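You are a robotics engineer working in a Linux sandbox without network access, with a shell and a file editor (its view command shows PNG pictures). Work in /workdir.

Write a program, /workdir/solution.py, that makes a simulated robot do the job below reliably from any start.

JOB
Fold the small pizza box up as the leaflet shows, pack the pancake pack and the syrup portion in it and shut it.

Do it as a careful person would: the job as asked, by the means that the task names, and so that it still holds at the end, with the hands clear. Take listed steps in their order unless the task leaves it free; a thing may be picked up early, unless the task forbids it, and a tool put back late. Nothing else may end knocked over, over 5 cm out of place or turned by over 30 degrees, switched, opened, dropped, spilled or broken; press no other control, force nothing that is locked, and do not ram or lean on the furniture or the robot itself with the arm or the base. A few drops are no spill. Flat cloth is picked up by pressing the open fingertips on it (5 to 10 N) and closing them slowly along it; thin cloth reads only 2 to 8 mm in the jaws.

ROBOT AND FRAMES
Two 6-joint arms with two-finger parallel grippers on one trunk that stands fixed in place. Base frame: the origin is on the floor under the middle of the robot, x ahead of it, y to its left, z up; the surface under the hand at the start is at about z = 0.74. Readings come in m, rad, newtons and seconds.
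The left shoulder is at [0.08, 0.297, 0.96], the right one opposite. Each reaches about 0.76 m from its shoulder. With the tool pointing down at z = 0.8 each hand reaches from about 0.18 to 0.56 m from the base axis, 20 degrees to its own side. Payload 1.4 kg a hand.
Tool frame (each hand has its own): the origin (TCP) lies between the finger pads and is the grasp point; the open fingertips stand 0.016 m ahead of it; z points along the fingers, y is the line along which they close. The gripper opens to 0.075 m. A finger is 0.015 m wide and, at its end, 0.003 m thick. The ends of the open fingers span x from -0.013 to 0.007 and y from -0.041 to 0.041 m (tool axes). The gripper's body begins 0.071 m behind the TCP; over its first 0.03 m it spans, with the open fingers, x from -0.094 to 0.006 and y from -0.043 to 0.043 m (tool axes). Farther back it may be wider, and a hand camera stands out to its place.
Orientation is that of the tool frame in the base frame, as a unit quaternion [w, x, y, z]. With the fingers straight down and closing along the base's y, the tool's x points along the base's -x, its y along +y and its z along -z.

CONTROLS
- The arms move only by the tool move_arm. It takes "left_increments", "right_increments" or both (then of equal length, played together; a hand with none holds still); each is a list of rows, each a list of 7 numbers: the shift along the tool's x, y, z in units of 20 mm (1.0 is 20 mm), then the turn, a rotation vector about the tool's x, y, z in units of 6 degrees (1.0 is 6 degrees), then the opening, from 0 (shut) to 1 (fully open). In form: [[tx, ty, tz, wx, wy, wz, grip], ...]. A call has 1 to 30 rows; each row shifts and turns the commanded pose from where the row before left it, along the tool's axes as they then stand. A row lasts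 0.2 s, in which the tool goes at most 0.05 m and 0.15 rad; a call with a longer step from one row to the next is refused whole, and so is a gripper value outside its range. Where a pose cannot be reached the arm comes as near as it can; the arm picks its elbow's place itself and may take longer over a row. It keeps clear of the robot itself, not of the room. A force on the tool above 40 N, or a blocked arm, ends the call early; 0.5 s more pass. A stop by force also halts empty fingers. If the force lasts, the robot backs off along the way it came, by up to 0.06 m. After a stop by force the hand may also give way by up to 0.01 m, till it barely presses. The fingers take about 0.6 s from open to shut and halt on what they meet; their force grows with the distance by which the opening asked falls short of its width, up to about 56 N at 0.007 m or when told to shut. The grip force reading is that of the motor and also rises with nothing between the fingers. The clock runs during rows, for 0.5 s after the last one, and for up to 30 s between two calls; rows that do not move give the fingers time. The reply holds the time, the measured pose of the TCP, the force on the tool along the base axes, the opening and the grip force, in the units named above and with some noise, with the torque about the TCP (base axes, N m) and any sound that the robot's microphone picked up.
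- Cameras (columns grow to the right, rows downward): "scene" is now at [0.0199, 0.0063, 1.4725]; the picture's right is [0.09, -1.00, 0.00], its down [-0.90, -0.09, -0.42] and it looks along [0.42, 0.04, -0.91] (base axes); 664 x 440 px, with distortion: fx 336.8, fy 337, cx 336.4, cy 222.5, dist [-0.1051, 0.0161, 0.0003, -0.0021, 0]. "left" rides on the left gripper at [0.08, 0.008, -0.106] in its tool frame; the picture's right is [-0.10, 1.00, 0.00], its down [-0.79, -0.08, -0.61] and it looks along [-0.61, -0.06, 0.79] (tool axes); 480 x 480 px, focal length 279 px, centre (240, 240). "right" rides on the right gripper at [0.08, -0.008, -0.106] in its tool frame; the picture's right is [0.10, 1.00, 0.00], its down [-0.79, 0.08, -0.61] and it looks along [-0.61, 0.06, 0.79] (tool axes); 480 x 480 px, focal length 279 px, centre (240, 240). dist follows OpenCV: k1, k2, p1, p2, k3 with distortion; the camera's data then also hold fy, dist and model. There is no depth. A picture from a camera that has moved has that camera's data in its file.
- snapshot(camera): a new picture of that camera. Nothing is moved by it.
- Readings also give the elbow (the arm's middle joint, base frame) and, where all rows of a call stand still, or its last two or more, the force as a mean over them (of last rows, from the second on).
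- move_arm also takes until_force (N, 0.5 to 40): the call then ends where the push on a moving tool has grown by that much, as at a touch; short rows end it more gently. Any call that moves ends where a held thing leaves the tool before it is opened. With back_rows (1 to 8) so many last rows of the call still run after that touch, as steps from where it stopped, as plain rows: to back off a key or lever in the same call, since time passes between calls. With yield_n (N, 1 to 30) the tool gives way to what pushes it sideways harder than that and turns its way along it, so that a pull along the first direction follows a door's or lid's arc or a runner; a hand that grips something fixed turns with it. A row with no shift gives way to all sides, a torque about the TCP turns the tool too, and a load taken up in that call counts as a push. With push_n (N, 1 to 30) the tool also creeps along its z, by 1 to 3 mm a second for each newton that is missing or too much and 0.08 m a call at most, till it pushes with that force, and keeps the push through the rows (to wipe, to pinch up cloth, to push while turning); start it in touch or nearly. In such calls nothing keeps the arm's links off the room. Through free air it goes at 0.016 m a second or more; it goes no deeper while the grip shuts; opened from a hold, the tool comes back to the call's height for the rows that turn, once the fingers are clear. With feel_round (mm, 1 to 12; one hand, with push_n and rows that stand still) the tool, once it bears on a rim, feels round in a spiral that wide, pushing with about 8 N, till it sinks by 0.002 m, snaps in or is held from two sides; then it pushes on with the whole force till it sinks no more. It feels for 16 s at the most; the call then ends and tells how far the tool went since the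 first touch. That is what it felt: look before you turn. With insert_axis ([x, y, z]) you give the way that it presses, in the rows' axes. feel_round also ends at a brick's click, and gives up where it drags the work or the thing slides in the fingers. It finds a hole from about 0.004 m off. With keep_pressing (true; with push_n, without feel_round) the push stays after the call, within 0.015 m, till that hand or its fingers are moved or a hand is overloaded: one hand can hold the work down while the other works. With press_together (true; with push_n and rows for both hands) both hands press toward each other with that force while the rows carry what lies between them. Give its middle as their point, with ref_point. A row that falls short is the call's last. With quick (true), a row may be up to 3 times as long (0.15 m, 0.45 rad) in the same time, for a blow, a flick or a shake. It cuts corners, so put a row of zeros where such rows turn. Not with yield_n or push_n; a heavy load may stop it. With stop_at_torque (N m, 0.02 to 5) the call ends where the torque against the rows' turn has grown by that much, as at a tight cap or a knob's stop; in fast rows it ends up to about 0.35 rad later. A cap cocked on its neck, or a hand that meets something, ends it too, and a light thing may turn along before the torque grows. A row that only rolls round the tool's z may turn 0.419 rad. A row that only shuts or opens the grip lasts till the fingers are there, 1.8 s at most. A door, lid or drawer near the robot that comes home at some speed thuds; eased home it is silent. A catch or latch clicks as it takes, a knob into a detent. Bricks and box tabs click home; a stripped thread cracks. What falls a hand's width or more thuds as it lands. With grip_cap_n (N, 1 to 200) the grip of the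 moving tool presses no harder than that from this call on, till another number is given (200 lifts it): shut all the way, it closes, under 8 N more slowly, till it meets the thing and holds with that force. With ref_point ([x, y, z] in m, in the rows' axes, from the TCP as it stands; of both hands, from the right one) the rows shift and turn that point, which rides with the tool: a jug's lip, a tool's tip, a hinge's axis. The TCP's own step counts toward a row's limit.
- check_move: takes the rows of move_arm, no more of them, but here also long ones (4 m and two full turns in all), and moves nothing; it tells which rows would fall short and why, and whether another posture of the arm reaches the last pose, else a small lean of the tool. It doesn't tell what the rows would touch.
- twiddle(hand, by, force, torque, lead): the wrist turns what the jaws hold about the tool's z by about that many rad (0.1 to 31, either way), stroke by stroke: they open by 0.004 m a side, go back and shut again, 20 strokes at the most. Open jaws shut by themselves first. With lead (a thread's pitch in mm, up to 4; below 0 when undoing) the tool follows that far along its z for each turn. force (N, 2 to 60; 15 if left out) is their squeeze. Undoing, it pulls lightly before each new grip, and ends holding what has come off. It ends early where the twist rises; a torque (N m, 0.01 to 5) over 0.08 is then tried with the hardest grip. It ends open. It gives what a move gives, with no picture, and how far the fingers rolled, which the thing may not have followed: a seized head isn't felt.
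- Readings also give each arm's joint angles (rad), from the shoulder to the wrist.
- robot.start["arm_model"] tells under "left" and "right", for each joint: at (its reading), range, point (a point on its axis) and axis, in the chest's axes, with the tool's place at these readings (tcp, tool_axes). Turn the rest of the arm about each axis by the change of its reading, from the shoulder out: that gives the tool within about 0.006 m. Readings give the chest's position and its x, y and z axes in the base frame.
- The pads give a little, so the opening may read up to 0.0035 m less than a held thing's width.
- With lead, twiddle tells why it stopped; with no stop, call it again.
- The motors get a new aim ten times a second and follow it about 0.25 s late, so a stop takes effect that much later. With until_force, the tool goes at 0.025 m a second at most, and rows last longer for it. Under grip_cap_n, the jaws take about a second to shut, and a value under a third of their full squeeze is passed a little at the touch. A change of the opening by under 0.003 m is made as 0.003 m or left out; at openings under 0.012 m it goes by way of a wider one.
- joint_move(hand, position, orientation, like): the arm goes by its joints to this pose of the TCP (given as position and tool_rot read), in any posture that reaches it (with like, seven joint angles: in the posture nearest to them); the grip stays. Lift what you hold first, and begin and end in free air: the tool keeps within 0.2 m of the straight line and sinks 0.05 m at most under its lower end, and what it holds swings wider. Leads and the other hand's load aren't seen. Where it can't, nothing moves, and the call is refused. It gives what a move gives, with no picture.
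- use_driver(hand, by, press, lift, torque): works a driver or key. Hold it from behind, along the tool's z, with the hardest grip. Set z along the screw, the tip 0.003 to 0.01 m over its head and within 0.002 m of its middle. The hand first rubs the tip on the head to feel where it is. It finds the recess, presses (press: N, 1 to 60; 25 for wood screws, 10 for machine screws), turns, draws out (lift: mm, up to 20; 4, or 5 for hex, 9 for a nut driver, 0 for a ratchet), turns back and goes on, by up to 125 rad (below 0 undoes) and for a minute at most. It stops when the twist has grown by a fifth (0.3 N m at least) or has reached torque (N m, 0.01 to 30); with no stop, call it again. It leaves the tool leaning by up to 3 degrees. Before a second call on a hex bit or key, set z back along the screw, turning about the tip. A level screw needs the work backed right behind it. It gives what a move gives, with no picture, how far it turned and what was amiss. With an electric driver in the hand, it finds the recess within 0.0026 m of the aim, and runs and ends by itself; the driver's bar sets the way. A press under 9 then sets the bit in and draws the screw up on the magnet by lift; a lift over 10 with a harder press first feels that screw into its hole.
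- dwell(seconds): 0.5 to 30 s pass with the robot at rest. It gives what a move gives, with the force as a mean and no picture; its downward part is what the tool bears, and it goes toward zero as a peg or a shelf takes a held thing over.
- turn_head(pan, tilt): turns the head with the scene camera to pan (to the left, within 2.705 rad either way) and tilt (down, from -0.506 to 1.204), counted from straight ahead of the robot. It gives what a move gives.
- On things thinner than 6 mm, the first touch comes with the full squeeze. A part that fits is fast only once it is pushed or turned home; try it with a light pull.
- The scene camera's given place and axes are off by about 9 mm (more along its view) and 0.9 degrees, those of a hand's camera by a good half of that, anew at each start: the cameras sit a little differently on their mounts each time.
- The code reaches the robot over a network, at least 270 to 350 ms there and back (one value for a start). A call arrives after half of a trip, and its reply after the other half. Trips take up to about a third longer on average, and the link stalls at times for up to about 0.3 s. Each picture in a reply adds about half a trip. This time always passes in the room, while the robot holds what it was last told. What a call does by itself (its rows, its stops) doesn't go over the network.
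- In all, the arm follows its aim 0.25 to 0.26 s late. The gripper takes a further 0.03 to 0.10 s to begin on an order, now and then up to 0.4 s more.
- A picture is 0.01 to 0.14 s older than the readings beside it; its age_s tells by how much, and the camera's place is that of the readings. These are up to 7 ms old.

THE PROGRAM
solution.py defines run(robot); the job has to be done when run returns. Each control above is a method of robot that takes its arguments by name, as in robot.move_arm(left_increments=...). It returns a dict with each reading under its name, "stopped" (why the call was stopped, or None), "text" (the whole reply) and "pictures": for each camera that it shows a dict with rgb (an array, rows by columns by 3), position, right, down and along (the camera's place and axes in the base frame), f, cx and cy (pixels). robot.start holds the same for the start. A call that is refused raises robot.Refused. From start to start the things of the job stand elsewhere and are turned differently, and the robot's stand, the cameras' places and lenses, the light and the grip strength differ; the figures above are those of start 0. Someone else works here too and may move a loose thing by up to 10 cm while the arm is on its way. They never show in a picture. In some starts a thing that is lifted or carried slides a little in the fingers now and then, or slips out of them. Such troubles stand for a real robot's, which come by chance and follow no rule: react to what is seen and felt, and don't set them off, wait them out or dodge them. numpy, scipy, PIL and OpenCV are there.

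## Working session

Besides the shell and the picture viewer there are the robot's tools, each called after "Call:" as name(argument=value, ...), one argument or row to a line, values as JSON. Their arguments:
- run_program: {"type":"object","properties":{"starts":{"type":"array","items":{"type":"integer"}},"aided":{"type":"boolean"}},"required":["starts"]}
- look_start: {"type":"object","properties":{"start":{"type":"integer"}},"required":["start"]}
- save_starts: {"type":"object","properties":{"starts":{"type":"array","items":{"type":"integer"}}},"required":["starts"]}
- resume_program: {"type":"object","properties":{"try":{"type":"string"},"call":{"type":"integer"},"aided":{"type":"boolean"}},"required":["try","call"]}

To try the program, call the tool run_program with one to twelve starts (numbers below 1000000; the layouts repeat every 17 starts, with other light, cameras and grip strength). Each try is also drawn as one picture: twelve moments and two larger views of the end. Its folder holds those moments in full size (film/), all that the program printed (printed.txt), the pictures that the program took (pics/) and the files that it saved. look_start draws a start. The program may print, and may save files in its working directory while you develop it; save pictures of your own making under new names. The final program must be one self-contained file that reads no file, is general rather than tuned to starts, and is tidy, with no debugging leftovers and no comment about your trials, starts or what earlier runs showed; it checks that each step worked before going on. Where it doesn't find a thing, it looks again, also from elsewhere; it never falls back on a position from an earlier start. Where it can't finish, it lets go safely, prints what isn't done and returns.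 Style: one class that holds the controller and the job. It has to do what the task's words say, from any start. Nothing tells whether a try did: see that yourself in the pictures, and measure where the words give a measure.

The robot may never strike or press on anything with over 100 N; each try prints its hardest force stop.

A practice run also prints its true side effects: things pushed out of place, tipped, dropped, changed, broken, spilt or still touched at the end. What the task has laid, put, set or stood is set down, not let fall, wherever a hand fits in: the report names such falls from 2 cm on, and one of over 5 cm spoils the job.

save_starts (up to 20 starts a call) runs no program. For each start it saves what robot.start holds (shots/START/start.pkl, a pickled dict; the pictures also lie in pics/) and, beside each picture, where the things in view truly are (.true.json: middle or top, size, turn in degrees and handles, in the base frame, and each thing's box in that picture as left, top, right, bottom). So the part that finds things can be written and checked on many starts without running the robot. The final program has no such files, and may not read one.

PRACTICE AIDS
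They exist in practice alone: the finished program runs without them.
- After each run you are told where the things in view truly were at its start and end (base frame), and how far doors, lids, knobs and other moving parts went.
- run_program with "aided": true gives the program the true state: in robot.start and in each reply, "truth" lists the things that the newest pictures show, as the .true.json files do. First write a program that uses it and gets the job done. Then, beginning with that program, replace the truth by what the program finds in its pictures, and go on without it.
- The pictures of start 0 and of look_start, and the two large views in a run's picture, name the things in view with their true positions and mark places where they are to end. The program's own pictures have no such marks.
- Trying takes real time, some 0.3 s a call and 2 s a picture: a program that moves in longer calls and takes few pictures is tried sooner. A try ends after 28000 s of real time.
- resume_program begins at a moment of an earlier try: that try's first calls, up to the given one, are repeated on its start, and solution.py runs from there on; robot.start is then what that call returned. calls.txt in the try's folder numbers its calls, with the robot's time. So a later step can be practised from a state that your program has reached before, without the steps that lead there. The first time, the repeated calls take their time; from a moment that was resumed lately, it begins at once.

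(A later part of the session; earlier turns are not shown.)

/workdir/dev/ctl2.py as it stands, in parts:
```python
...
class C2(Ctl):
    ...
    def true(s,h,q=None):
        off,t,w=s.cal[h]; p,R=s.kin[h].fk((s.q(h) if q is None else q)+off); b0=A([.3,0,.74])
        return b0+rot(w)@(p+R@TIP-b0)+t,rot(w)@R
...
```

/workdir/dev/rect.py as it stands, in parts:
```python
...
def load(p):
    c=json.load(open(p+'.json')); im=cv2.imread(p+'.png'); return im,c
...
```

```bash
cd /workdir; ls; ls dev runs; cat dev/b.sh dev/o.sh; cat dev/lib.py
```

```text
dev
pics
runs
shots
solution.py
start0
tmp
dev:
b.sh
cal.py
cal2.py
col.py
col2.py
col3.py
ctl2.py
e10.py
e11.py
e12.py
e13.py
e14.py
e15.py
e16.py
e17.py
e18.py
e2.py
e3.py
e4.py
e5.py
e6.py
e7.py
e8.py
e9.py
lib.py
mont.py
o.sh
prim.py
reach.py
rect.py
stiff.py
top.py
vis.py

runs:
002_start15
003_start15
004_start15
005_start15
006_start15
007_start15
008_start15
009_start15
010_start15
011_start15
012_start15
013_start15
014_start15
015_start15
016_start15
017_start15
018_start15
019_start15
020_start15
021_start15
#!/bin/bash
# build solution.py from an experiment, with the arm model of a start embedded
cd /workdir
python3 - "$1" "${2:-15}" <<'P'
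import sys,pickle
m=pickle.load(open(f'shots/{sys.argv[2]}/start.pkl','rb'))['arm_model']
open('solution.py','w').write(open('dev/lib.py').read()+open('dev/ctl2.py').read()+open('dev/prim.py').read()+f'MODEL={m!r}\n'+open(f'dev/{sys.argv[1]}.py').read())
P
#!/bin/bash
d=$(ls -d /workdir/runs/${1}* | tail -1); cut -c1-${2:-200} $d/out.txt | sed 's/\. / /g; s/\.\]/]/g; s/  */ /g; s/\[ /[/g'
import numpy as np, pickle, time, cv2
from scipy.spatial.transform import Rotation as Rot
np.set_printoptions(precision=4,suppress=True,linewidth=200)
A=np.array
def q2R(q): return Rot.from_quat([q[1],q[2],q[3],q[0]]).as_matrix()
def R2q(R):
    q=Rot.from_matrix(R).as_quat(); return [q[3],q[0],q[1],q[2]]
def rot(v): return cv2.Rodrigues(A(v,float))[0]
def log(R): return Rot.from_matrix(R).as_rotvec()
def Rz(d): return rot([0,0,np.radians(d)])
def Ry(d): return rot([0,np.radians(d),0])
def Rx(d): return rot([np.radians(d),0,0])
def down(yaw,pitch=0,roll=0):
    "yaw: heading of tool -x; pitch>0: fingers point along heading; roll>0: fingers point to left of heading"
    return Rz(yaw)@Ry(-pitch)@Rx(roll)@np.diag([-1.,1,-1])
class Kin:
    def __init__(s,m,chest=(0,0,0.96)):
        idx=[0,1,3,4,5,6]
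        s.at=A(m['at'])[idx]; s.lim=A(m['range'])[idx]; s.pt=A(m['point'])[idx]+chest
        s.ax=A(m['axis'])[idx]; s.ax/=np.linalg.norm(s.ax,axis=1)[:,None]
        s.p=A(m['tcp'])+chest; u,_,v=np.linalg.svd(A(m['tool_axes']).T); s.R=u@v
    def fk(s,q,full=False):
        R=np.eye(3);t=np.zeros(3);P=[];X=[]
        for i in range(6):
            P.append(R@s.pt[i]+t);X.append(R@s.ax[i])
            Q=rot(s.ax[i]*(q[i]-s.at[i])); t=t+R@(s.pt[i]-Q@s.pt[i]); R=R@Q
        p=R@s.p+t; R=R@s.R
        return (p,R,A(P),A(X)) if full else (p,R)
    def ik(s,p,R,q=None,n=40):
        q=A(s.at if q is None else q,float)
        for _ in range(n):
            p0,R0,P,X=s.fk(q,True)
            e=np.r_[p-p0,0.2*cv2.Rodrigues(R@R0.T)[0].ravel()]
            if np.linalg.norm(e)<1e-4: break
            J=np.vstack([np.cross(X,p0-P).T,0.2*X.T])
            dq=np.linalg.solve(J.T@J+1e-4*np.eye(6),J.T@e); dq*=min(1,0.5/np.abs(dq).max())
            q=np.clip(q+dq,s.lim[:,0],s.lim[:,1])
        return q,np.linalg.norm(e)
def rows(p0,R0,p1,R1,g,v=0.04,w=0.14,n=None):
    rv=log(R0.T@R1)
    n=n or int(max(1,np.ceil(np.linalg.norm(p1-p0)/v),np.ceil(np.linalg.norm(rv)/w)))
    out=[];R=R0
    for i in range(n):
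        out.append([float(x) for x in list(R.T@(p1-p0)/n/0.02)+list(rv/n/np.radians(6))+[g]]); R=R@rot(rv/n)
    return out
SHORT={'right side':'RS','left side':'LS','right front ear':'RF','left front ear':'LF','right back ear':'RB','left back ear':'LB','front wall':'FW','wall top':'WT','inner wall':'IW','back wall':'BW','lid':'LID','right lid wing':'RW','left lid wing':'LW','lid flap':'FL'}
class Ctl:
    def __init__(s,robot):
        s.robot=robot; s.r=robot.start; st=robot.start
        s.cmd={h:(A(st[h+'_position']),q2R(st[h+'_tool_rot'])) for h in ('left','right')}
        s.g={h:min(1,st[h+'_grip_width']/0.075) for h in ('left','right')}
        s.kin={h:Kin(st['arm_model'][h]) for h in ('left','right')} if 'arm_model' in st else None
        s.truth=st.get('truth'); s.frame(); s.n=0; s.logs=[]
    def frame(s):
        for t in s.truth or []:
            if t['name']=='small pizza box': s.c=A([*t['centre'][:2],0.74]); s.yaw=t['yaw']; s.B=Rz(s.yaw)
    def W(s,p): return s.c+s.B@A(p,float)/1000
    def b(s,p): return s.B.T@(A(p)-s.c)*1000
    def meas(s,h): return A(s.r[h+'_position']),q2R(s.r[h+'_tool_rot'])
    def tip(s,h):
        p,R=s.meas(h); return p+R[:,2]*0.016
    def state(s):
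        o=''
        for t in s.truth or []:
            n=t['name'].replace('small pizza box ','')
            if n=='small pizza box': o='box %s %s t%s z%s '%(s.b(t['centre'])[:2].round(0),t['yaw'],t['tilt'],t['centre'][2])+o
            elif n in SHORT and abs(t['now'])>0.9: o+='%s%.0f '%(SHORT[n],t['now'])
        return o
    def show(s,hs,tag=''):
        r=s.r; o='%s[%.0f]'%(tag,r['time_s'])
        for h in hs:
            p,R=s.meas(h)
            o+=' %s tip%s e%s F%s'%(h[0],s.b(s.tip(h)).round(0),(s.B.T@(p-s.cmd[h][0])*1000).round(0),(s.B.T@A(r[h+'_ft_force'])).round(0))
        ex=[(k[:12],str(r[k])[:60]) for k in r if k not in s.robot.start and 'allow' not in k and 'mean' not in k and 'so far' not in k]
        print(o,'|',s.state(),ex or '')
    def run(s,paths,tag='',v=0.04,w=0.14,quiet=False,**kw):
        "paths: hand -> list of (tcp,R,grip[,nrows])"
        out={}
        for h,path in paths.items():
            out[h]=[]
            for wp in path:
                p,R,g=wp[:3]
                g=s.g[h] if g is None else g
                out[h]+=rows(*s.cmd[h],A(p),R,g,v,w,wp[3] if len(wp)>3 else None); s.cmd[h]=(A(p),R); s.g[h]=g
        n=max(map(len,out.values()))
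        for h in out: out[h]+=[[0]*6+[s.g[h]]]*(n-len(out[h]))
        for i in range(0,n,30):
            s.r=s.robot.move_arm(**{h+'_increments':out[h][i:i+30] for h in out},**kw); s.truth=s.r.get('truth')
            s.logs.append(dict(cmd=dict(s.cmd),last=i+30>=n,r={k:v for k,v in s.r.items() if k!='pictures'}))
            if not quiet: s.show(list(out),tag)
            if s.r['stopped'] or any('out of reach' in k for k in s.r):
                for h in out: s.cmd[h]=s.meas(h)
                break
        return s.r
    def T(s,p,R=None,h=None):
        "tip at box point p (mm), R in box frame"
        R=s.B@R if R is not None else s.cmd[h][1]
        return s.W(p)-R[:,2]*0.016,R
    def go(s,h,p,R=None,g=None,tag='',**kw):
        return s.run({h:[(*s.T(p,R,h),g)]},tag,**kw)
    def path(s,h,pts,R=None,g=None,tag='',**kw):
        return s.run({h:[(*s.T(p,R,h),g) for p in pts]},tag,**kw)
    def snap(s,*cams):
        for c in cams:
            r=s.robot.snapshot(camera=c); s.truth=r.get('truth')
            s.logs.append(dict(cmd=dict(s.cmd),cam=c,pic=r['pictures'][c],r={k:v for k,v in s.r.items() if k!='pictures'},truth=s.truth))
        print('   snap',cams,s.state())
        return r['pictures'][c]
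    def save(s): pickle.dump(dict(logs=s.logs,model=s.robot.start.get('arm_model')),open('log.pkl','wb'))
def ang(c,n):
    v=[t['now'] for t in c.truth if SHORT.get(t['name'].replace('small pizza box ',''))==n]
    return v[0] if v else float('nan')
def P(*a):
    "to a file only, keeps the tool reply short"
    open('out.txt','a').write(' '.join(map(str,a))+'\n')
print=P
```

```bash
cd /workdir; cat dev/ctl2.py; cat dev/prim.py; cat dev/e18.py
```

```text
KP=A([80,80,80,10,10,10.])
TIP=A([0,0,0.016])
CAL15={'left':(np.radians([-1.7,0.4,0.6,0.7,-2.2,0.7]),A([1.5,-.3,-.2])/1000,np.radians([.1,-.1,-.7])),
       'right':(np.radians([1.9,-1.1,1.6,-6.1,0.7,3.0]),A([-8.9,-6.6,.1])/1000,np.radians([0,-.1,-1.8]))}
class C2(Ctl):
    "targets are true tip poses in the box frame (mm) with a force on the work (N)"
    def __init__(s,robot,model=None):
        Ctl.__init__(s,robot); s.cal=CAL15
        if model: s.kin={h:Kin(model[h]) for h in model}
        s.qc={h:s.q(h) for h in s.cmd}; s.tgt={}
        for h in s.cmd: s.sync(h)
    def q(s,h):
        return s.kin[h].ik(*s.meas(h),A(s.r[h+'_joint angles'])[[0,1,3,4,5,6]])[0]
    def true(s,h,q=None):
        off,t,w=s.cal[h]; p,R=s.kin[h].fk((s.q(h) if q is None else q)+off); b0=A([.3,0,.74])
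        return b0+rot(w)@(p+R@TIP-b0)+t,rot(w)@R
    def tip(s,h): return s.true(h)[0]
    def sync(s,h): s.tgt[h]=(*s.true(h),np.zeros(6)); s.qc[h]=s.q(h); s.cmd[h]=s.meas(h)
    def solve(s,h,p,R,F,q0):
        off,t,w=s.cal[h]; b0=A([.3,0,.74]); Q=rot(w).T; p=b0+Q@(p-t-b0); R=Q@R
        q,e=s.kin[h].ik(p-R@TIP,R,q0+off)
        _,_,Pj,X=s.kin[h].fk(q,True)
        return q-off,(np.cross(X,p-Pj)@(Q@F[:3])+X@(Q@F[3:]))/KP,e
    def show(s,hs,tag=''):
        r=s.r; o='%s[%.0f]'%(tag,r['time_s'])
        for h in hs:
            p,R=s.true(h)
            o+=' %s tip%s e%s F%s'%(h[0],s.b(p).round(0),(s.B.T@(p-s.tgt[h][0])*1000).round(0),(-s.B.T@A(r[h+'_ft_force'])).round(0))
            if s.g[h]>0 or r[h+'_grip_width']>0.001: o+=' w%.0f/%.0fN'%(r[h+'_grip_width']*1000,r[h+'_finger_force'])
            o+=' r%s'%np.degrees(s.B.T@log(R@s.tgt[h][1].T)).round(0)
        ex=[(k[:12],str(r[k])[:60]) for k in r if k not in s.robot.start and 'allow' not in k and 'mean' not in k and 'so far' not in k]
        print(o,'|',s.state(),ex or '')
    def mv(s,tag='',v=0.04,w=0.12,quiet=False,kw={},**paths):
        "paths: hand -> list of dict(p,R,F,g,n)"
        out={}
        for h,path in paths.items():
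            out[h]=[]
            for wp in ([path] if isinstance(path,dict) else path):
                p0,R0,F0=s.tgt[h]
                at=A(wp.get('at',[0,0,0]))/1000; R1=s.B@wp['R'] if 'R' in wp else R0; p0=p0+R0@at
                p1=s.W(wp['p']) if 'p' in wp else p0+s.B@A(wp.get('d',[0,0,0]))/1000; F1=s.B@A(wp.get('F',[0,0,0]),float); g=wp.get('g',s.g[h])
                F1=np.r_[F1,np.cross(R1@at,F1)+s.B@A(wp.get('M',[0,0,0]))]
                rv=log(R0.T@R1); n=wp.get('n') or int(max(1,np.ceil(np.linalg.norm(p1-p0)/wp.get('v',v)),np.ceil(np.linalg.norm(rv)/wp.get('w',w)),np.ceil(np.linalg.norm(F1-F0)/4)))
                for i in range(1,n+1):
                    u=i/n; Ru=R0@rot(rv*u); q,dq,e=s.solve(h,p0+(p1-p0)*u-Ru@at,Ru,F0+(F1-F0)*u,s.qc[h]); s.qc[h]=q
                    if e>2e-3 and (i==n): print('  IK fail',h,round(e,3),q.round(2))
                    out[h].append((*s.kin[h].fk(q+dq),g))
                s.tgt[h]=(p1-R1@at,R1,F1); s.g[h]=g
        n=max(map(len,out.values()))
        P_={h:[] for h in out}; prev={h:s.cmd[h] for h in out}
        for i in range(n):
            cur={h:out[h][min(i,len(out[h])-1)] for h in out}
            k=max(len(rows(*prev[h],*cur[h],0.048,0.145)) for h in out)
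            for h in out: P_[h].append((*cur[h],k)); prev[h]=cur[h][:2]
        qq={h:s.qc[h] for h in s.qc}; lo=[999,999]
        for i in range(0,n,2):
            sp={}
            for h in qq:
                qq[h]=s.kin[h].ik(*(P_[h][i][:2] if h in P_ else s.cmd[h]),qq[h])[0]; sp[h]=spheres(s.kin[h],qq[h])
            lo=[min(lo[0],gap(*sp.values())),min(lo[1],*map(plate,sp.values()))]
        if min(lo)<20: print('  tight: arms %.0f plate %.0f'%tuple(lo))
        s.run(P_,tag,quiet=quiet,**kw)
        if s.r['stopped'] or any('out of reach' in k for k in s.r):
            if quiet: s.show(list(out),'!!')
            for h in out: s.sync(h)
def D(p=None,R=None,F=None,g=None,**k):
    return {a:b for a,b in dict(p=p,R=R,F=F,g=g,**k).items() if b is not None}
SPH=A([(0,130,0,0,45),(0,264,0,0,50),(1,44,0,45,38),(1,123,0,27,40),(1,184,0,24,32),(1,259,0,22,50),(1,316,0,15,31),(2,0,0,-34,32),(2,85,0,-60,30),(2,-10,0,-71,35),
 (3,-51,0,-179,35),(3,-44,0,-130,35),(3,-100,38,-94,18),(3,-100,-38,-94,18),(3,-45,42,-86,14),(3,-45,-42,-86,14),(3,-5,36,-83,13),(3,-5,-36,-83,13),(3,-50,0,-90,30),(3,88,0,-115,26),(3,40,0,-126,12),(3,-15,0,-52,20),(3,-3,0,-18,12)],float)
def spheres(k,q):
    p,R,Pj,X=k.fk(q,True); F=[]
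    for i in (1,2):
        u=Pj[i+1]-Pj[i]; u/=np.linalg.norm(u); F.append((Pj[i],np.c_[u,X[i],np.cross(u,X[i])]))
    F+=[(Pj[3],np.c_[X[4],X[3],np.cross(X[4],X[3])]),(p,R)]
    return A([F[int(s[0])][0]*1000+F[int(s[0])][1]@s[1:4] for s in SPH])
def gap(a,b): return (np.linalg.norm(a[:,None]-b[None],axis=2)-SPH[:,4,None]-SPH[:,4]).min()
def plate(a): return (np.hypot(np.maximum(a[:,0]-156,0),np.maximum(np.maximum(a[:,2]-865,799-a[:,2]),0))-SPH[:,4])[2:].min()
X_,Y_,Z_=np.eye(3)
def dirs(u,th):
    a=np.radians(th); return u*np.cos(a)+Z_*np.sin(a),Z_*np.cos(a)-u*np.sin(a)
def turn(axis,deg): return rot(A(axis)*np.radians(deg))
def press(c,h,p,R,P=20,g=0):
    p=A(p,float)
    c.mv(**{h:[D(p+[0,0,70],R,g=g),D(p+[0,0,14]),D(p,v=.005),D(F=[0,0,-6]),D(F=[0,0,-P])]},tag='hold')
def unpress(c,h,up=80):
    c.mv(**{h:[D(F=[0,0,-6]),D(n=2),D(d=[0,0,15],v=.008),D(d=[0,0,up-15])]},quiet=True)
def edge_pinch(c,h,o,u,L,R0,end=42,name=None,N=15,P=26,inset=12):
    ax=np.cross(u,Z_); sy=np.sign(R0[:,1]@u); inner=lambda w:[0,-sy*w/2,0]; a=A(o,float)-u*inset+Z_*3; F=-u*4-Z_*P
    c.mv(**{h:[D(a+Z_*70,turn(ax,-3)@R0,g=1,at=inner(75)),D(a+Z_*12,at=inner(75)),D(n=2),D(a,at=inner(75),v=.005),D(F=-Z_*6,at=inner(60)),D(F=-Z_*P,at=inner(50))]},tag='press')
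    c.mv(**{h:D(a,F=F,at=inner(L+inset),g=0,n=6)},kw=dict(grip_cap_n=N),tag='pinch')
    for ths in ((5,10,15,20),(26,32,end)):
        path=[]
        for th in ths:
            b=inset*u+L*dirs(u,th)[0]-Z_*3; w=np.linalg.norm(b)
            path.append(D(a,turn(ax,np.degrees(np.arctan2(b[2],b@u)))@R0,F=F,M=ax*min(.15,th/100),at=inner(w),n=2))
        c.mv(**{h:path},tag='roll')
    c.mv(**{h:[D(F=-Z_*P*.7,at=inner(w),g=1,n=3)]},kw=dict(grip_cap_n=200),quiet=True)
    c.mv(**{h:[D(F=-Z_*5,at=inner(w)),D(n=2),D(d=Z_*25,v=.01)]},tag='free')
def sweep(c,h,o,u,L,R0,th0,th1,ramp=-12,Lc=36,M=.15):
    ax=np.cross(u,Z_); sy=np.sign(R0[:,1]@u); at=[0,sy*37.5,0]; o=A(o,float); R=turn(ax,ramp)@R0
    edge=lambda th:o+Z_*1.5+L*dirs(u,th)[0]-dirs(u,th)[1]*1.5
    e=edge(th0); dz=min(e[2]-1,14); s=e-Z_*dz
    path=[D(s+u*12+Z_*(dz+15),R,g=1,at=at),D(s+u*12,at=at,v=.008),D(s+u*2,at=at,v=.005)]
    for th in np.arange(th0+5,th1+4.9,5):
        th=min(th,th1); m=M*min(1,(th-th0)/35); d,n=dirs(u,th)
        if th<80:
            p=edge(th)-Z_*dz; p[2]=min(p[2],Lc+1.5); F=(-u*.94+Z_*.34*min(1,(80-th)/30)); F=F*m/(L/1000*(F@n))
        else: p=o+Z_*1.5+Lc*d-n*2; F=n*m/Lc*1000
        path.append(D(p,F=F,at=at,n=1 if th>th0+20 else 2))
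    c.mv(**{h:path+[D(F=F,at=at,n=3)]},tag='sweep')
    back=[D(o+Z_*1.5+(Lc+2)*dirs(u,th)[0]-dirs(u,th)[1]*4,at=at,n=2) for th in np.linspace(th1,max(th0,th1*.75-35),5)[1:]]
    c.mv(**{h:back+[D(d=u*10+Z_*5,at=at),D(d=Z_*45)]},tag='free')
class Fold:
    "one-handed folding of a panel about a level crease: o on the crease, u outward"
    def __init__(s,c,h,o,u,L,R0,name):
        s.c,s.h,s.o,s.u,s.L,s.R0,s.name=c,h,A(o,float),A(u,float),L,R0,name; s.ax=np.cross(s.u,Z_); s.sy=np.sign(R0[:,1]@s.u)
    def R(s,rho): return turn(s.ax,rho)@s.R0
    def inner(s,w): return [0,-s.sy*w/2,0]
    def mv(s,path,tag='',**k): s.c.mv(**{s.h:path},tag=s.name+' '+tag,quiet=not tag,**k)
    def plant(s,inset,rho,P,high=20):
        s.c.frame(); a=s.o-s.u*inset+Z_*3; at=s.inner(75); s.a=a
        s.mv([D(a+Z_*high,s.R(rho),g=1,at=at),D(a+Z_*10,at=at,v=.01),D(a,at=at,v=.005),D(F=-Z_*6,at=s.inner(60)),D(F=-Z_*P,at=s.inner(55 if rho<0 else 75))],kw=dict(grip_cap_n=200))
    def leave(s,w,P,rho=0,up=12):
        at=s.inner(75)
        s.mv([D(s.a,F=-Z_*P*.6,at=at,g=1,n=3),D(s.a,s.R(rho),F=-Z_*5,at=at),D(at=at,n=1),D(d=Z_*up,v=.01)],'free',kw=dict(grip_cap_n=200))
    def lift(s,th0,th1,inset,N,P):
        s.plant(inset,-2,P); hc=s.L*np.sin(np.radians(th0))-3; F=-s.u*4-Z_*P
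        def cfg(th):
            b=inset*s.u+s.L*dirs(s.u,th)[0]-Z_*3; n=np.linalg.norm(b); k=max(hc,0)
            return np.degrees(np.arctan2(b[2],b@s.u)-np.arcsin(k/n)),np.sqrt(n*n-k*k)
        s.mv(D(s.a,F=F,at=s.inner(cfg(th0)[1]),g=0,n=6),kw=dict(grip_cap_n=N))
        path=[]
        for th in np.arange(th1,th0+2,-5)[::-1]:
            rho,w=cfg(th); path.append(D(s.a,s.R(rho),F=F,M=s.ax*min(.15,(th-th0)/100),at=s.inner(w),n=2))
        s.mv(path,'roll%.0f'%rho); s.leave(w,P)
    def draw(s,inset,rho0,rho1,w1,P,N=25):
        s.plant(inset,rho0,P,high=20); path=[]; n=int((75-w1)/3.2)
        for i in range(1,n+1):
            w=75+(w1-75)*i/n; path.append(D(s.a,s.R(rho0+(rho1-rho0)*i/n),F=-s.u*2-Z_*P,M=s.ax*.1,at=s.inner(w),g=w/75,n=1))
        s.mv(path+[D(s.a,F=-s.u*2-Z_*P,M=s.ax*.1,at=s.inner(w),n=4)],'draw',kw=dict(grip_cap_n=N))
        s.mv([D(s.a,F=-Z_*P,at=s.inner(w),g=w/75,n=1) for w in np.linspace(w1,75,7)[1:]])
        s.leave(75,P,rho0)
def run(robot):
    c=C2(robot,MODEL); c.snap('scene'); c.frame()
    press(c,'right',[0,190,3],down(245,28),15)
    for sg,name in ((1,'RS'),(-1,'LS')):
        f=Fold(c,'left',[sg*81.5,-30,0],X_*sg,51,down(90,18),name)
        c.mv(left=D([sg*100,-30,80],f.R(0),g=1),quiet=True)
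        f.lift(0,33,12,14,23)
        if ang(c,name)<6: break
        f.lift(ang(c,name),62,18,14,20)
        f.draw(20,0,22,20,16)
        c.snap('left')
        f.draw(50,15,25,32,14)
        c.mv(left=D(d=Z_*70)); c.snap('left')
    c.snap('scene')
    c.save()
```

```bash
cd /workdir; cat dev/vis.py; ls start0 start0/pics; ls runs/021_start15 runs/021_start15/pics
```

```text
# ---- model of the blank, mm, box frame
def _mir(p): return [(-x,y) for x,y in p][::-1]
def _sym(p): return p+_mir(p)
_ear=[(84.5,83.2),(130.5,83.2),(130.5,123),(120,142),(84.5,142)]
_fear=[(x,-y) for x,y in _ear][::-1]
_side=[(81.5,-83.2),(132.5,-83.2),(132.5,83.2),(81.5,83.2)]
_wing=[(77.2,144),(88,147.5),(98,155),(109,170),(119.5,192),(119.5,277),(77.2,293)]
PANELS={ # name: parent, hinge point, hinge axis, outline (counter-clockwise)
 'B':(None,None,None,_sym([(81.5,-86.5),(81.5,86.5)])),
 'RS':('B',(81.5,0),(0,-1),_side),'LS':('B',(-81.5,0),(0,1),_mir(_side)),
 'RF':('RS',(0,-83.2),(-1,0),_fear),'LF':('LS',(0,-83.2),(-1,0),_mir(_fear)),
 'RB':('RS',(0,83.2),(1,0),_ear),'LB':('LS',(0,83.2),(1,0),_mir(_ear)),
 'FW':('B',(0,-86.5),(-1,0),_sym([(82.5,-137.5),(82.5,-86.5)])),
 'WT':('FW',(0,-137.5),(-1,0),_sym([(78.5,-144.4),(78.5,-137.5)])),
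 'IW':('WT',(0,-144.4),(-1,0),_sym([(27,-193),(28,-196),(60,-196),(61.5,-193),(75.5,-193),(78.5,-144.4)])),
 'BW':('B',(0,86.5),(1,0),_sym([(81.5,86.5),(81.5,137.6)])),
 'LID':('BW',(0,137.6),(1,0),_sym([(77.2,137.6),(77.2,300.7)])),
 'RW':('LID',(77.2,0),(0,-1),_wing),'LW':('LID',(-77.2,0),(0,1),_mir(_wing)),
 'FL':('LID',(0,300.7),(1,0),_sym([(71,300.7),(60,343)]))}
def panel_frames(angles):
    F={}
    for n,(par,pt,ax,_) in PANELS.items():
        if par is None: F[n]=(np.eye(3),np.zeros(3)); continue
        Q=rot(A([*ax,0.])*np.radians(angles.get(n,0))); p=A([*pt,1.5]); R,t=F[par]
        F[n]=(R@Q,t+R@(p-Q@p))
    return F
def flat_outline(step=5):
    im=np.zeros((600*2,300*2),np.uint8)
    for n,v in PANELS.items(): cv2.fillPoly(im,[np.round((A(v[3])+[150,220])*2*16).astype(np.int32)],1,shift=4)
    P=[];N=[]
    for n,v in PANELS.items():
        o=A(v[3],float)
        for a,b in zip(o,np.roll(o,-1,0)):
            L=np.linalg.norm(b-a); k=int(L//step)
            for i in range(k):
                p=a+(b-a)*(i+.5)/k; nn=A([b[1]-a[1],a[0]-b[0]])/L
                if all(im[int(q[1]*2+440),int(q[0]*2+300)]==0 for q in (p+nn*2,p+nn*5)): P.append(p);N.append(nn)
    return A(P),A(N)
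FLAT=flat_outline()
def chroma(rgb):
    f=cv2.GaussianBlur(rgb.astype(np.float32),(0,0),0.7)
    return (f[...,0]-f[...,2])/(f.sum(2)+30), f.mean(2)
def proj(cam,X):
    z=np.maximum(X[...,2],1e-3); x=X[...,0]/z; y=X[...,1]/z
    if 'dist' in cam:
        k1,k2,p1,p2,k3=cam['dist']; r=np.minimum(x*x+y*y,2.5); d=1+r*(k1+r*(k2+r*k3))
        x,y=x*d+2*p1*x*y+p2*(r+2*x*x),y*d+p1*(r+2*y*y)+2*p2*x*y
    return np.stack([cam['f']*x+cam['cx']-.5,cam.get('fy',cam['f'])*y+cam['cy']-.5],-1)
def campose(cam):
    u,_,v=np.linalg.svd(A([cam['right'],cam['down'],cam['along']]).T); return A(cam['position']),u@v
def samp(im,uv): return cv2.remap(im,uv[...,0].astype(np.float32),uv[...,1].astype(np.float32),cv2.INTER_LINEAR,borderMode=cv2.BORDER_CONSTANT,borderValue=np.nan)
def fit_flat(cam,p,R,sig=(15,0.06),spans=(40,25,15,8,4,3,3)):
    "camera pose (p mm,R) in the box frame"
    ch,lum=chroma(cam['rgb']); card=ch>0.12; ref=np.median(lum[card]) if card.any() else 100
    dark=cv2.dilate((lum<0.45*ref).astype(np.uint8),np.ones((5,5))); dark=cv2.dilate(cv2.erode((lum<0.45*ref).astype(np.uint8),np.ones((7,7))),np.ones((13,13)))
    ch=np.where(dark>0,np.nan,ch).astype(np.float32)
    P2,N2=FLAT; p0,R0=p.copy(),R.copy()
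    for span in spans:
        facing=((p[:2]-P2)*N2).sum(1)>0
        X=np.c_[P2,np.where(facing,0.5,3)]; T=np.c_[-N2[:,1],N2[:,0],0*N2[:,0]]
        C=(X-p)@R; uv=proj(cam,C); t=proj(cam,(X+T-p)@R)-uv; t/=np.linalg.norm(t,axis=1)[:,None]+1e-9; n=np.c_[t[:,1],-t[:,0]]
        n*=np.sign(((proj(cam,(X+np.c_[N2,0*N2[:,0]]-p)@R)-uv)*n).sum(1))[:,None]
        s=np.arange(-span-2,span+2.01,0.5); pr=samp(ch,uv[:,None]+n[:,None]*s[None,:,None])
        g=np.nan_to_num(pr[:,:-4]-pr[:,4:]); ss=s[2:-2]; i=g.argmax(1); gm=g.max(1); ok=(gm>0.04)&(C[:,2]>30)
        w=np.maximum(g-0.5*gm[:,None],0)*(np.abs(ss-ss[i][:,None])<2.1); d=(w*ss).sum(1)/(w.sum(1)+1e-9)
        tg=uv+n*d[:,None]
        if ok.sum()<10: return p,R,0,9
        X,n,tg=X[ok],n[ok],tg[ok]
        for it in range(4):
            f=lambda p,R:((proj(cam,(X-p)@R)-tg)*n).sum(1)
            e=f(p,R); J=np.stack([(f(p+dp,R)-e) for dp in np.eye(3)*.1]+[(f(p,rot(dr)@R)-e) for dr in np.eye(3)*1e-4],1)/A([.1]*3+[1e-4]*3)
            w=1/(1+(e/max(0.6,span/5))**2)/max(0.7,span/5)**2; W=1/A([sig[0]]*3+[sig[1]]*3)**2
            H=J.T@(J*w[:,None])+np.diag(W)
            dx=-np.linalg.solve(H,J.T@(w*e)+W*np.r_[p-p0,log(R@R0.T)]); p=p+dx[:3]; R=rot(dx[3:])@R
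    return p,R,int((np.abs(e)<1.5).sum()),float(np.median(np.abs(e)))
def draw(cam,p,R,angles={},col=(0,255,0),im=None,S=2):
    if im is None: im=cv2.resize(cam['rgb'][...,::-1],None,fx=S,fy=S,interpolation=cv2.INTER_CUBIC)
    for n,(Q,t) in panel_frames(angles).items():
        o=A(PANELS[n][3],float); o=np.concatenate([np.linspace(a,b,6) for a,b in zip(o,np.roll(o,-1,0))]); C=(np.c_[o,np.full(len(o),3)]@Q.T+t-p)@R
        uv=(proj(cam,C)+.5)*S-.5
        for i in range(len(o)-1):
            if min(C[i,2],C[i+1,2])>20: cv2.line(im,tuple(np.round(uv[i]*8).astype(int)),tuple(np.round(uv[i+1]*8).astype(int)),col,1,cv2.LINE_AA,3)
    return im
start0:
pics

start0/pics:
000_left.json
000_left.png
000_right.json
000_right.png
000_scene.json
000_scene.png
runs/021_start15:
calls.txt
film
film.png
log.pkl
out.txt
pics
printed.txt
solution.py

runs/021_start15/pics:
008_scene.json
008_scene.png
031_left.json
031_left.png
039_left.json
039_left.png
059_left.json
059_left.png
067_left.json
067_left.png
068_scene.json
068_scene.png
```

View /workdir/runs/021_start15/film.png

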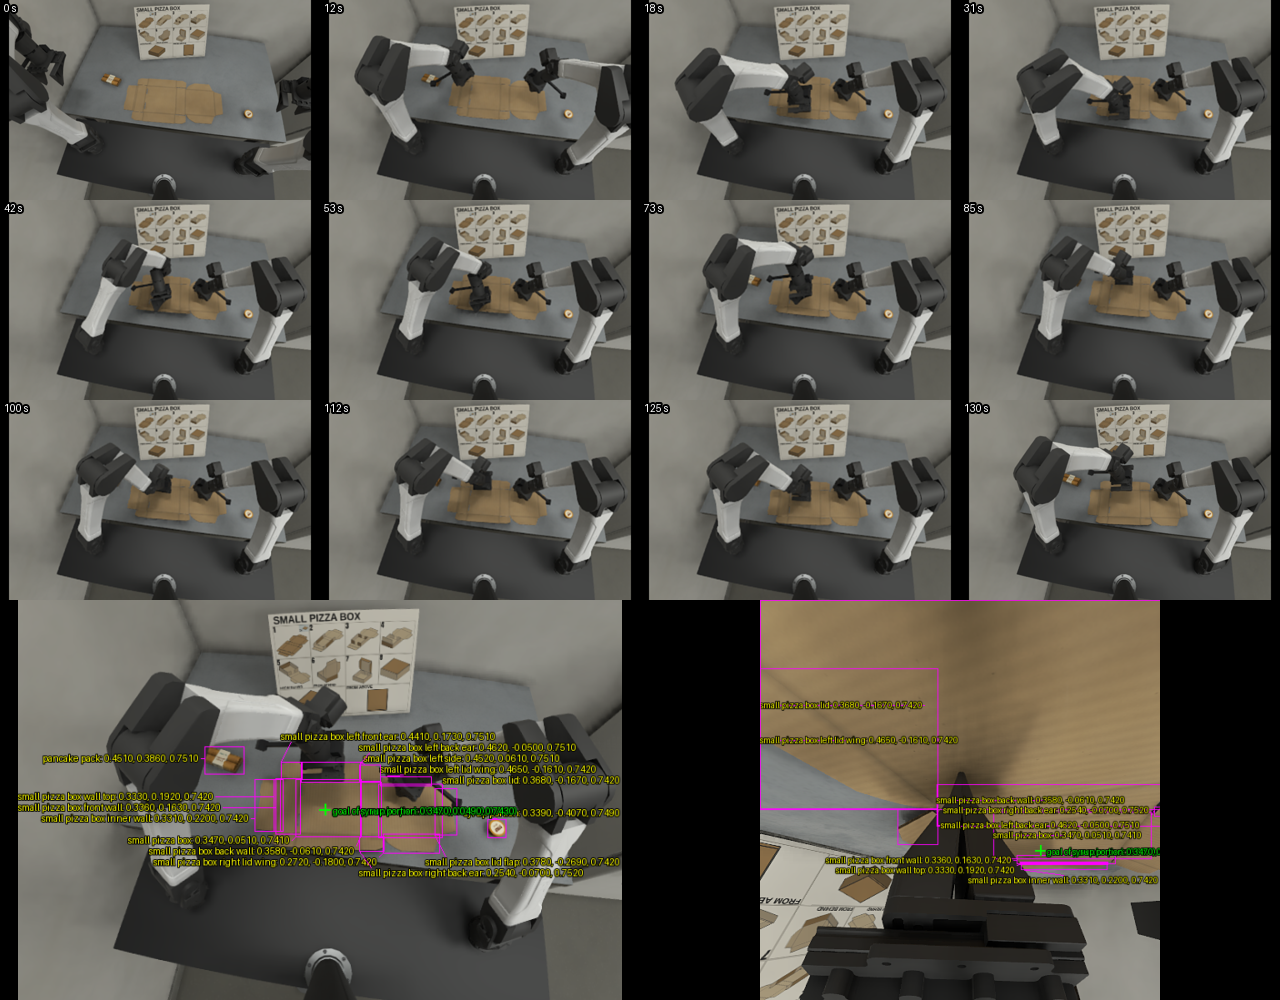

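View /workdir/start0/pics/000_scene.png

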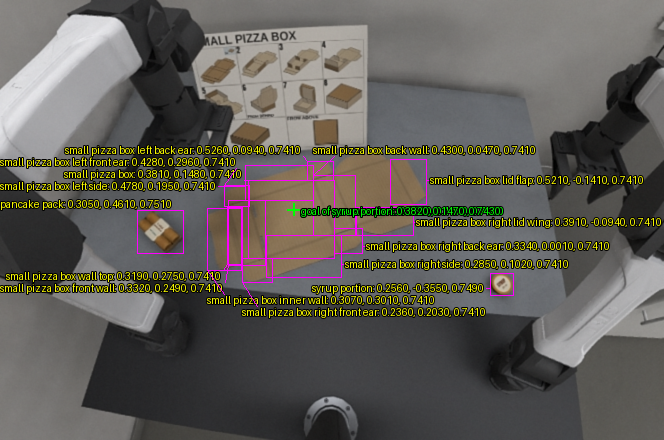

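```bash
cd /workdir; dev/o.sh 021; python3 -c "
import json
for t in json.load(open('shots/15/pics/000_scene.true.json')) if False else []: pass
"; ls shots/15 shots/15/* tmp
```

```text
 snap ('scene',) box [0 0] -177.0 t0 z0.742 
hold[16] r tip[3 191 3] e[3 1 0] F[-0 -0 -14] r[0 -1 -0] | box [0 0] -177.0 t0 z0.741 
RS roll24[28] l tip[101 -34 12] e[5 -4 -4] F[-5 -2 -14] w50/7N r[-1 -0 -0] | box [0 0] -177.0 t0 z0.741 RS29 
RS free[31] l tip[111 -31 14] e[4 -1 -1] F[-1 0 0] w75/0N r[-0 -1 0] | box [0 0] -177.0 t0 z0.741 RS8 
RS roll41[42] l tip[95 -36 15] e[9 -6 -7] F[-7 0 -16] w46/12N r[-2 -1 -1] | box [-2 0] -177.0 t0 z0.741 RS53 
RS free[45] l tip[103 -28 15] e[2 2 0] F[-1 -0 0] w75/0N r[0 -0 0] | box [-2 0] -177.0 t0 z0.742 RS23 
RS draw[53] l tip[98 -35 14] e[27 -5 8] F[-5 -1 -20] w39/21N r[-1 -5 -1] | box [-2 0] -178.0 t0 z0.741 RS52 
RS free[58] l tip[101 -28 15] e[2 2 -0] F[1 -1 1] w75/0N r[-0 -0 -0] | box [-3 0] -178.0 t0 z0.742 RS25 
 snap ('left',) box [-3 0] -178.0 t0 z0.742 RS25 
RS draw[67] l tip[48 -33 7] e[2 -3 -3] F[-3 1 -13] w32/0N r[-1 0 -0] | box [-1 0] -178.0 t0 z0.741 RS25 
RS free[72] l tip[69 -28 25] e[1 2 0] F[1 0 -0] w75/0N r[0 -0 0] | box [-1 0] -178.0 t0 z0.741 RS25 
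[73] l tip[70 -28 93] e[2 2 -2] F[1 -0 0] w75/0N r[0 -0 -0] | box [-1 0] -178.0 t0 z0.742 RS25 
 snap ('left',) box [-1 0] -178.0 t0 z0.742 RS25 
LS roll24[85] l tip[-102 -24 18] e[-5 6 2] F[2 -0 0] w50/0N r[1 2 -0] | box [1 -0] -178.0 t0 z0.742 LS10 [('stopped in r', 'the arm was blocked (hand on something outside); th
LS free[88] l tip[-94 -33 6] e[13 -3 -9] F[-1 0 0] w75/0N r[-1 -3 -1] | box [3 1] -178.0 t0 z0.741 LS10 
LS roll39[100] l tip[-77 -31 19] e[9 -1 -2] F[-2 2 -1] w43/0N r[0 -2 -1] | box [20 -2] -177.0 t0 z0.741 LS20 [('stopped in r', 'the arm was blocked (hand on something outside); the 
LS free[103] l tip[-93 -30 7] e[8 0 -8] F[0 -1 0] w75/0N r[-1 -2 -1] | box [20 -2] -177.0 t0 z0.741 LS20 
LS draw[111] l tip[-82 -30 12] e[-11 0 5] F[4 0 -18] w38/22N r[-0 2 0] | box [13 1] -176.0 t0 z0.741 LS48 
!![112] l tip[-92 -30 17] e[4 -0 0] F[1 -0 -0] w47/0N r[0 4 1] | box [15 0] -176.0 t0 z0.741 LS23 [('stopped in r', 'the force on the tool passed its limit at 40 N (the readings')]
LS free[115] l tip[-88 -31 7] e[11 -1 -8] F[1 -0 -1] w75/0N r[-1 -2 -0] | box [17 1] -176.0 t0 z0.742 LS23 
 snap ('left',) box [17 1] -176.0 t0 z0.742 LS23 
LS draw[123] l tip[-33 -29 7] e[13 1 -3] F[2 -1 -15] w31/0N r[-0 -2 -1] | box [10 2] -174.0 t0 z0.741 LS23 RS25 
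LS free[128] l tip[-55 -34 16] e[13 -4 -9] F[-0 0 1] w75/0N r[-1 -3 -1] | box [10 2] -174.0 t0 z0.741 LS23 
[129] l tip[-59 -32 86] e[9 -2 -9] F[-0 0 1] w75/0N r[-1 -3 -1] | box [10 2] -174.0 t0 z0.741 LS23 
 snap ('left',) box [10 2] -174.0 t0 z0.741 LS23 
 snap ('scene',) box [10 2] -174.0 t0 z0.741 LS23 
shots/15/start.pkl

shots/15:
pics
start.pkl

shots/15/pics:
000_left.json
000_left.png
000_left.true.json
000_right.json
000_right.png
000_right.true.json
000_scene.json
000_scene.png
000_scene.true.json

tmp:
a.png
all0.png
all1.png
cal.pkl
col.pkl
leaf.png
r1.png
r2.png
```

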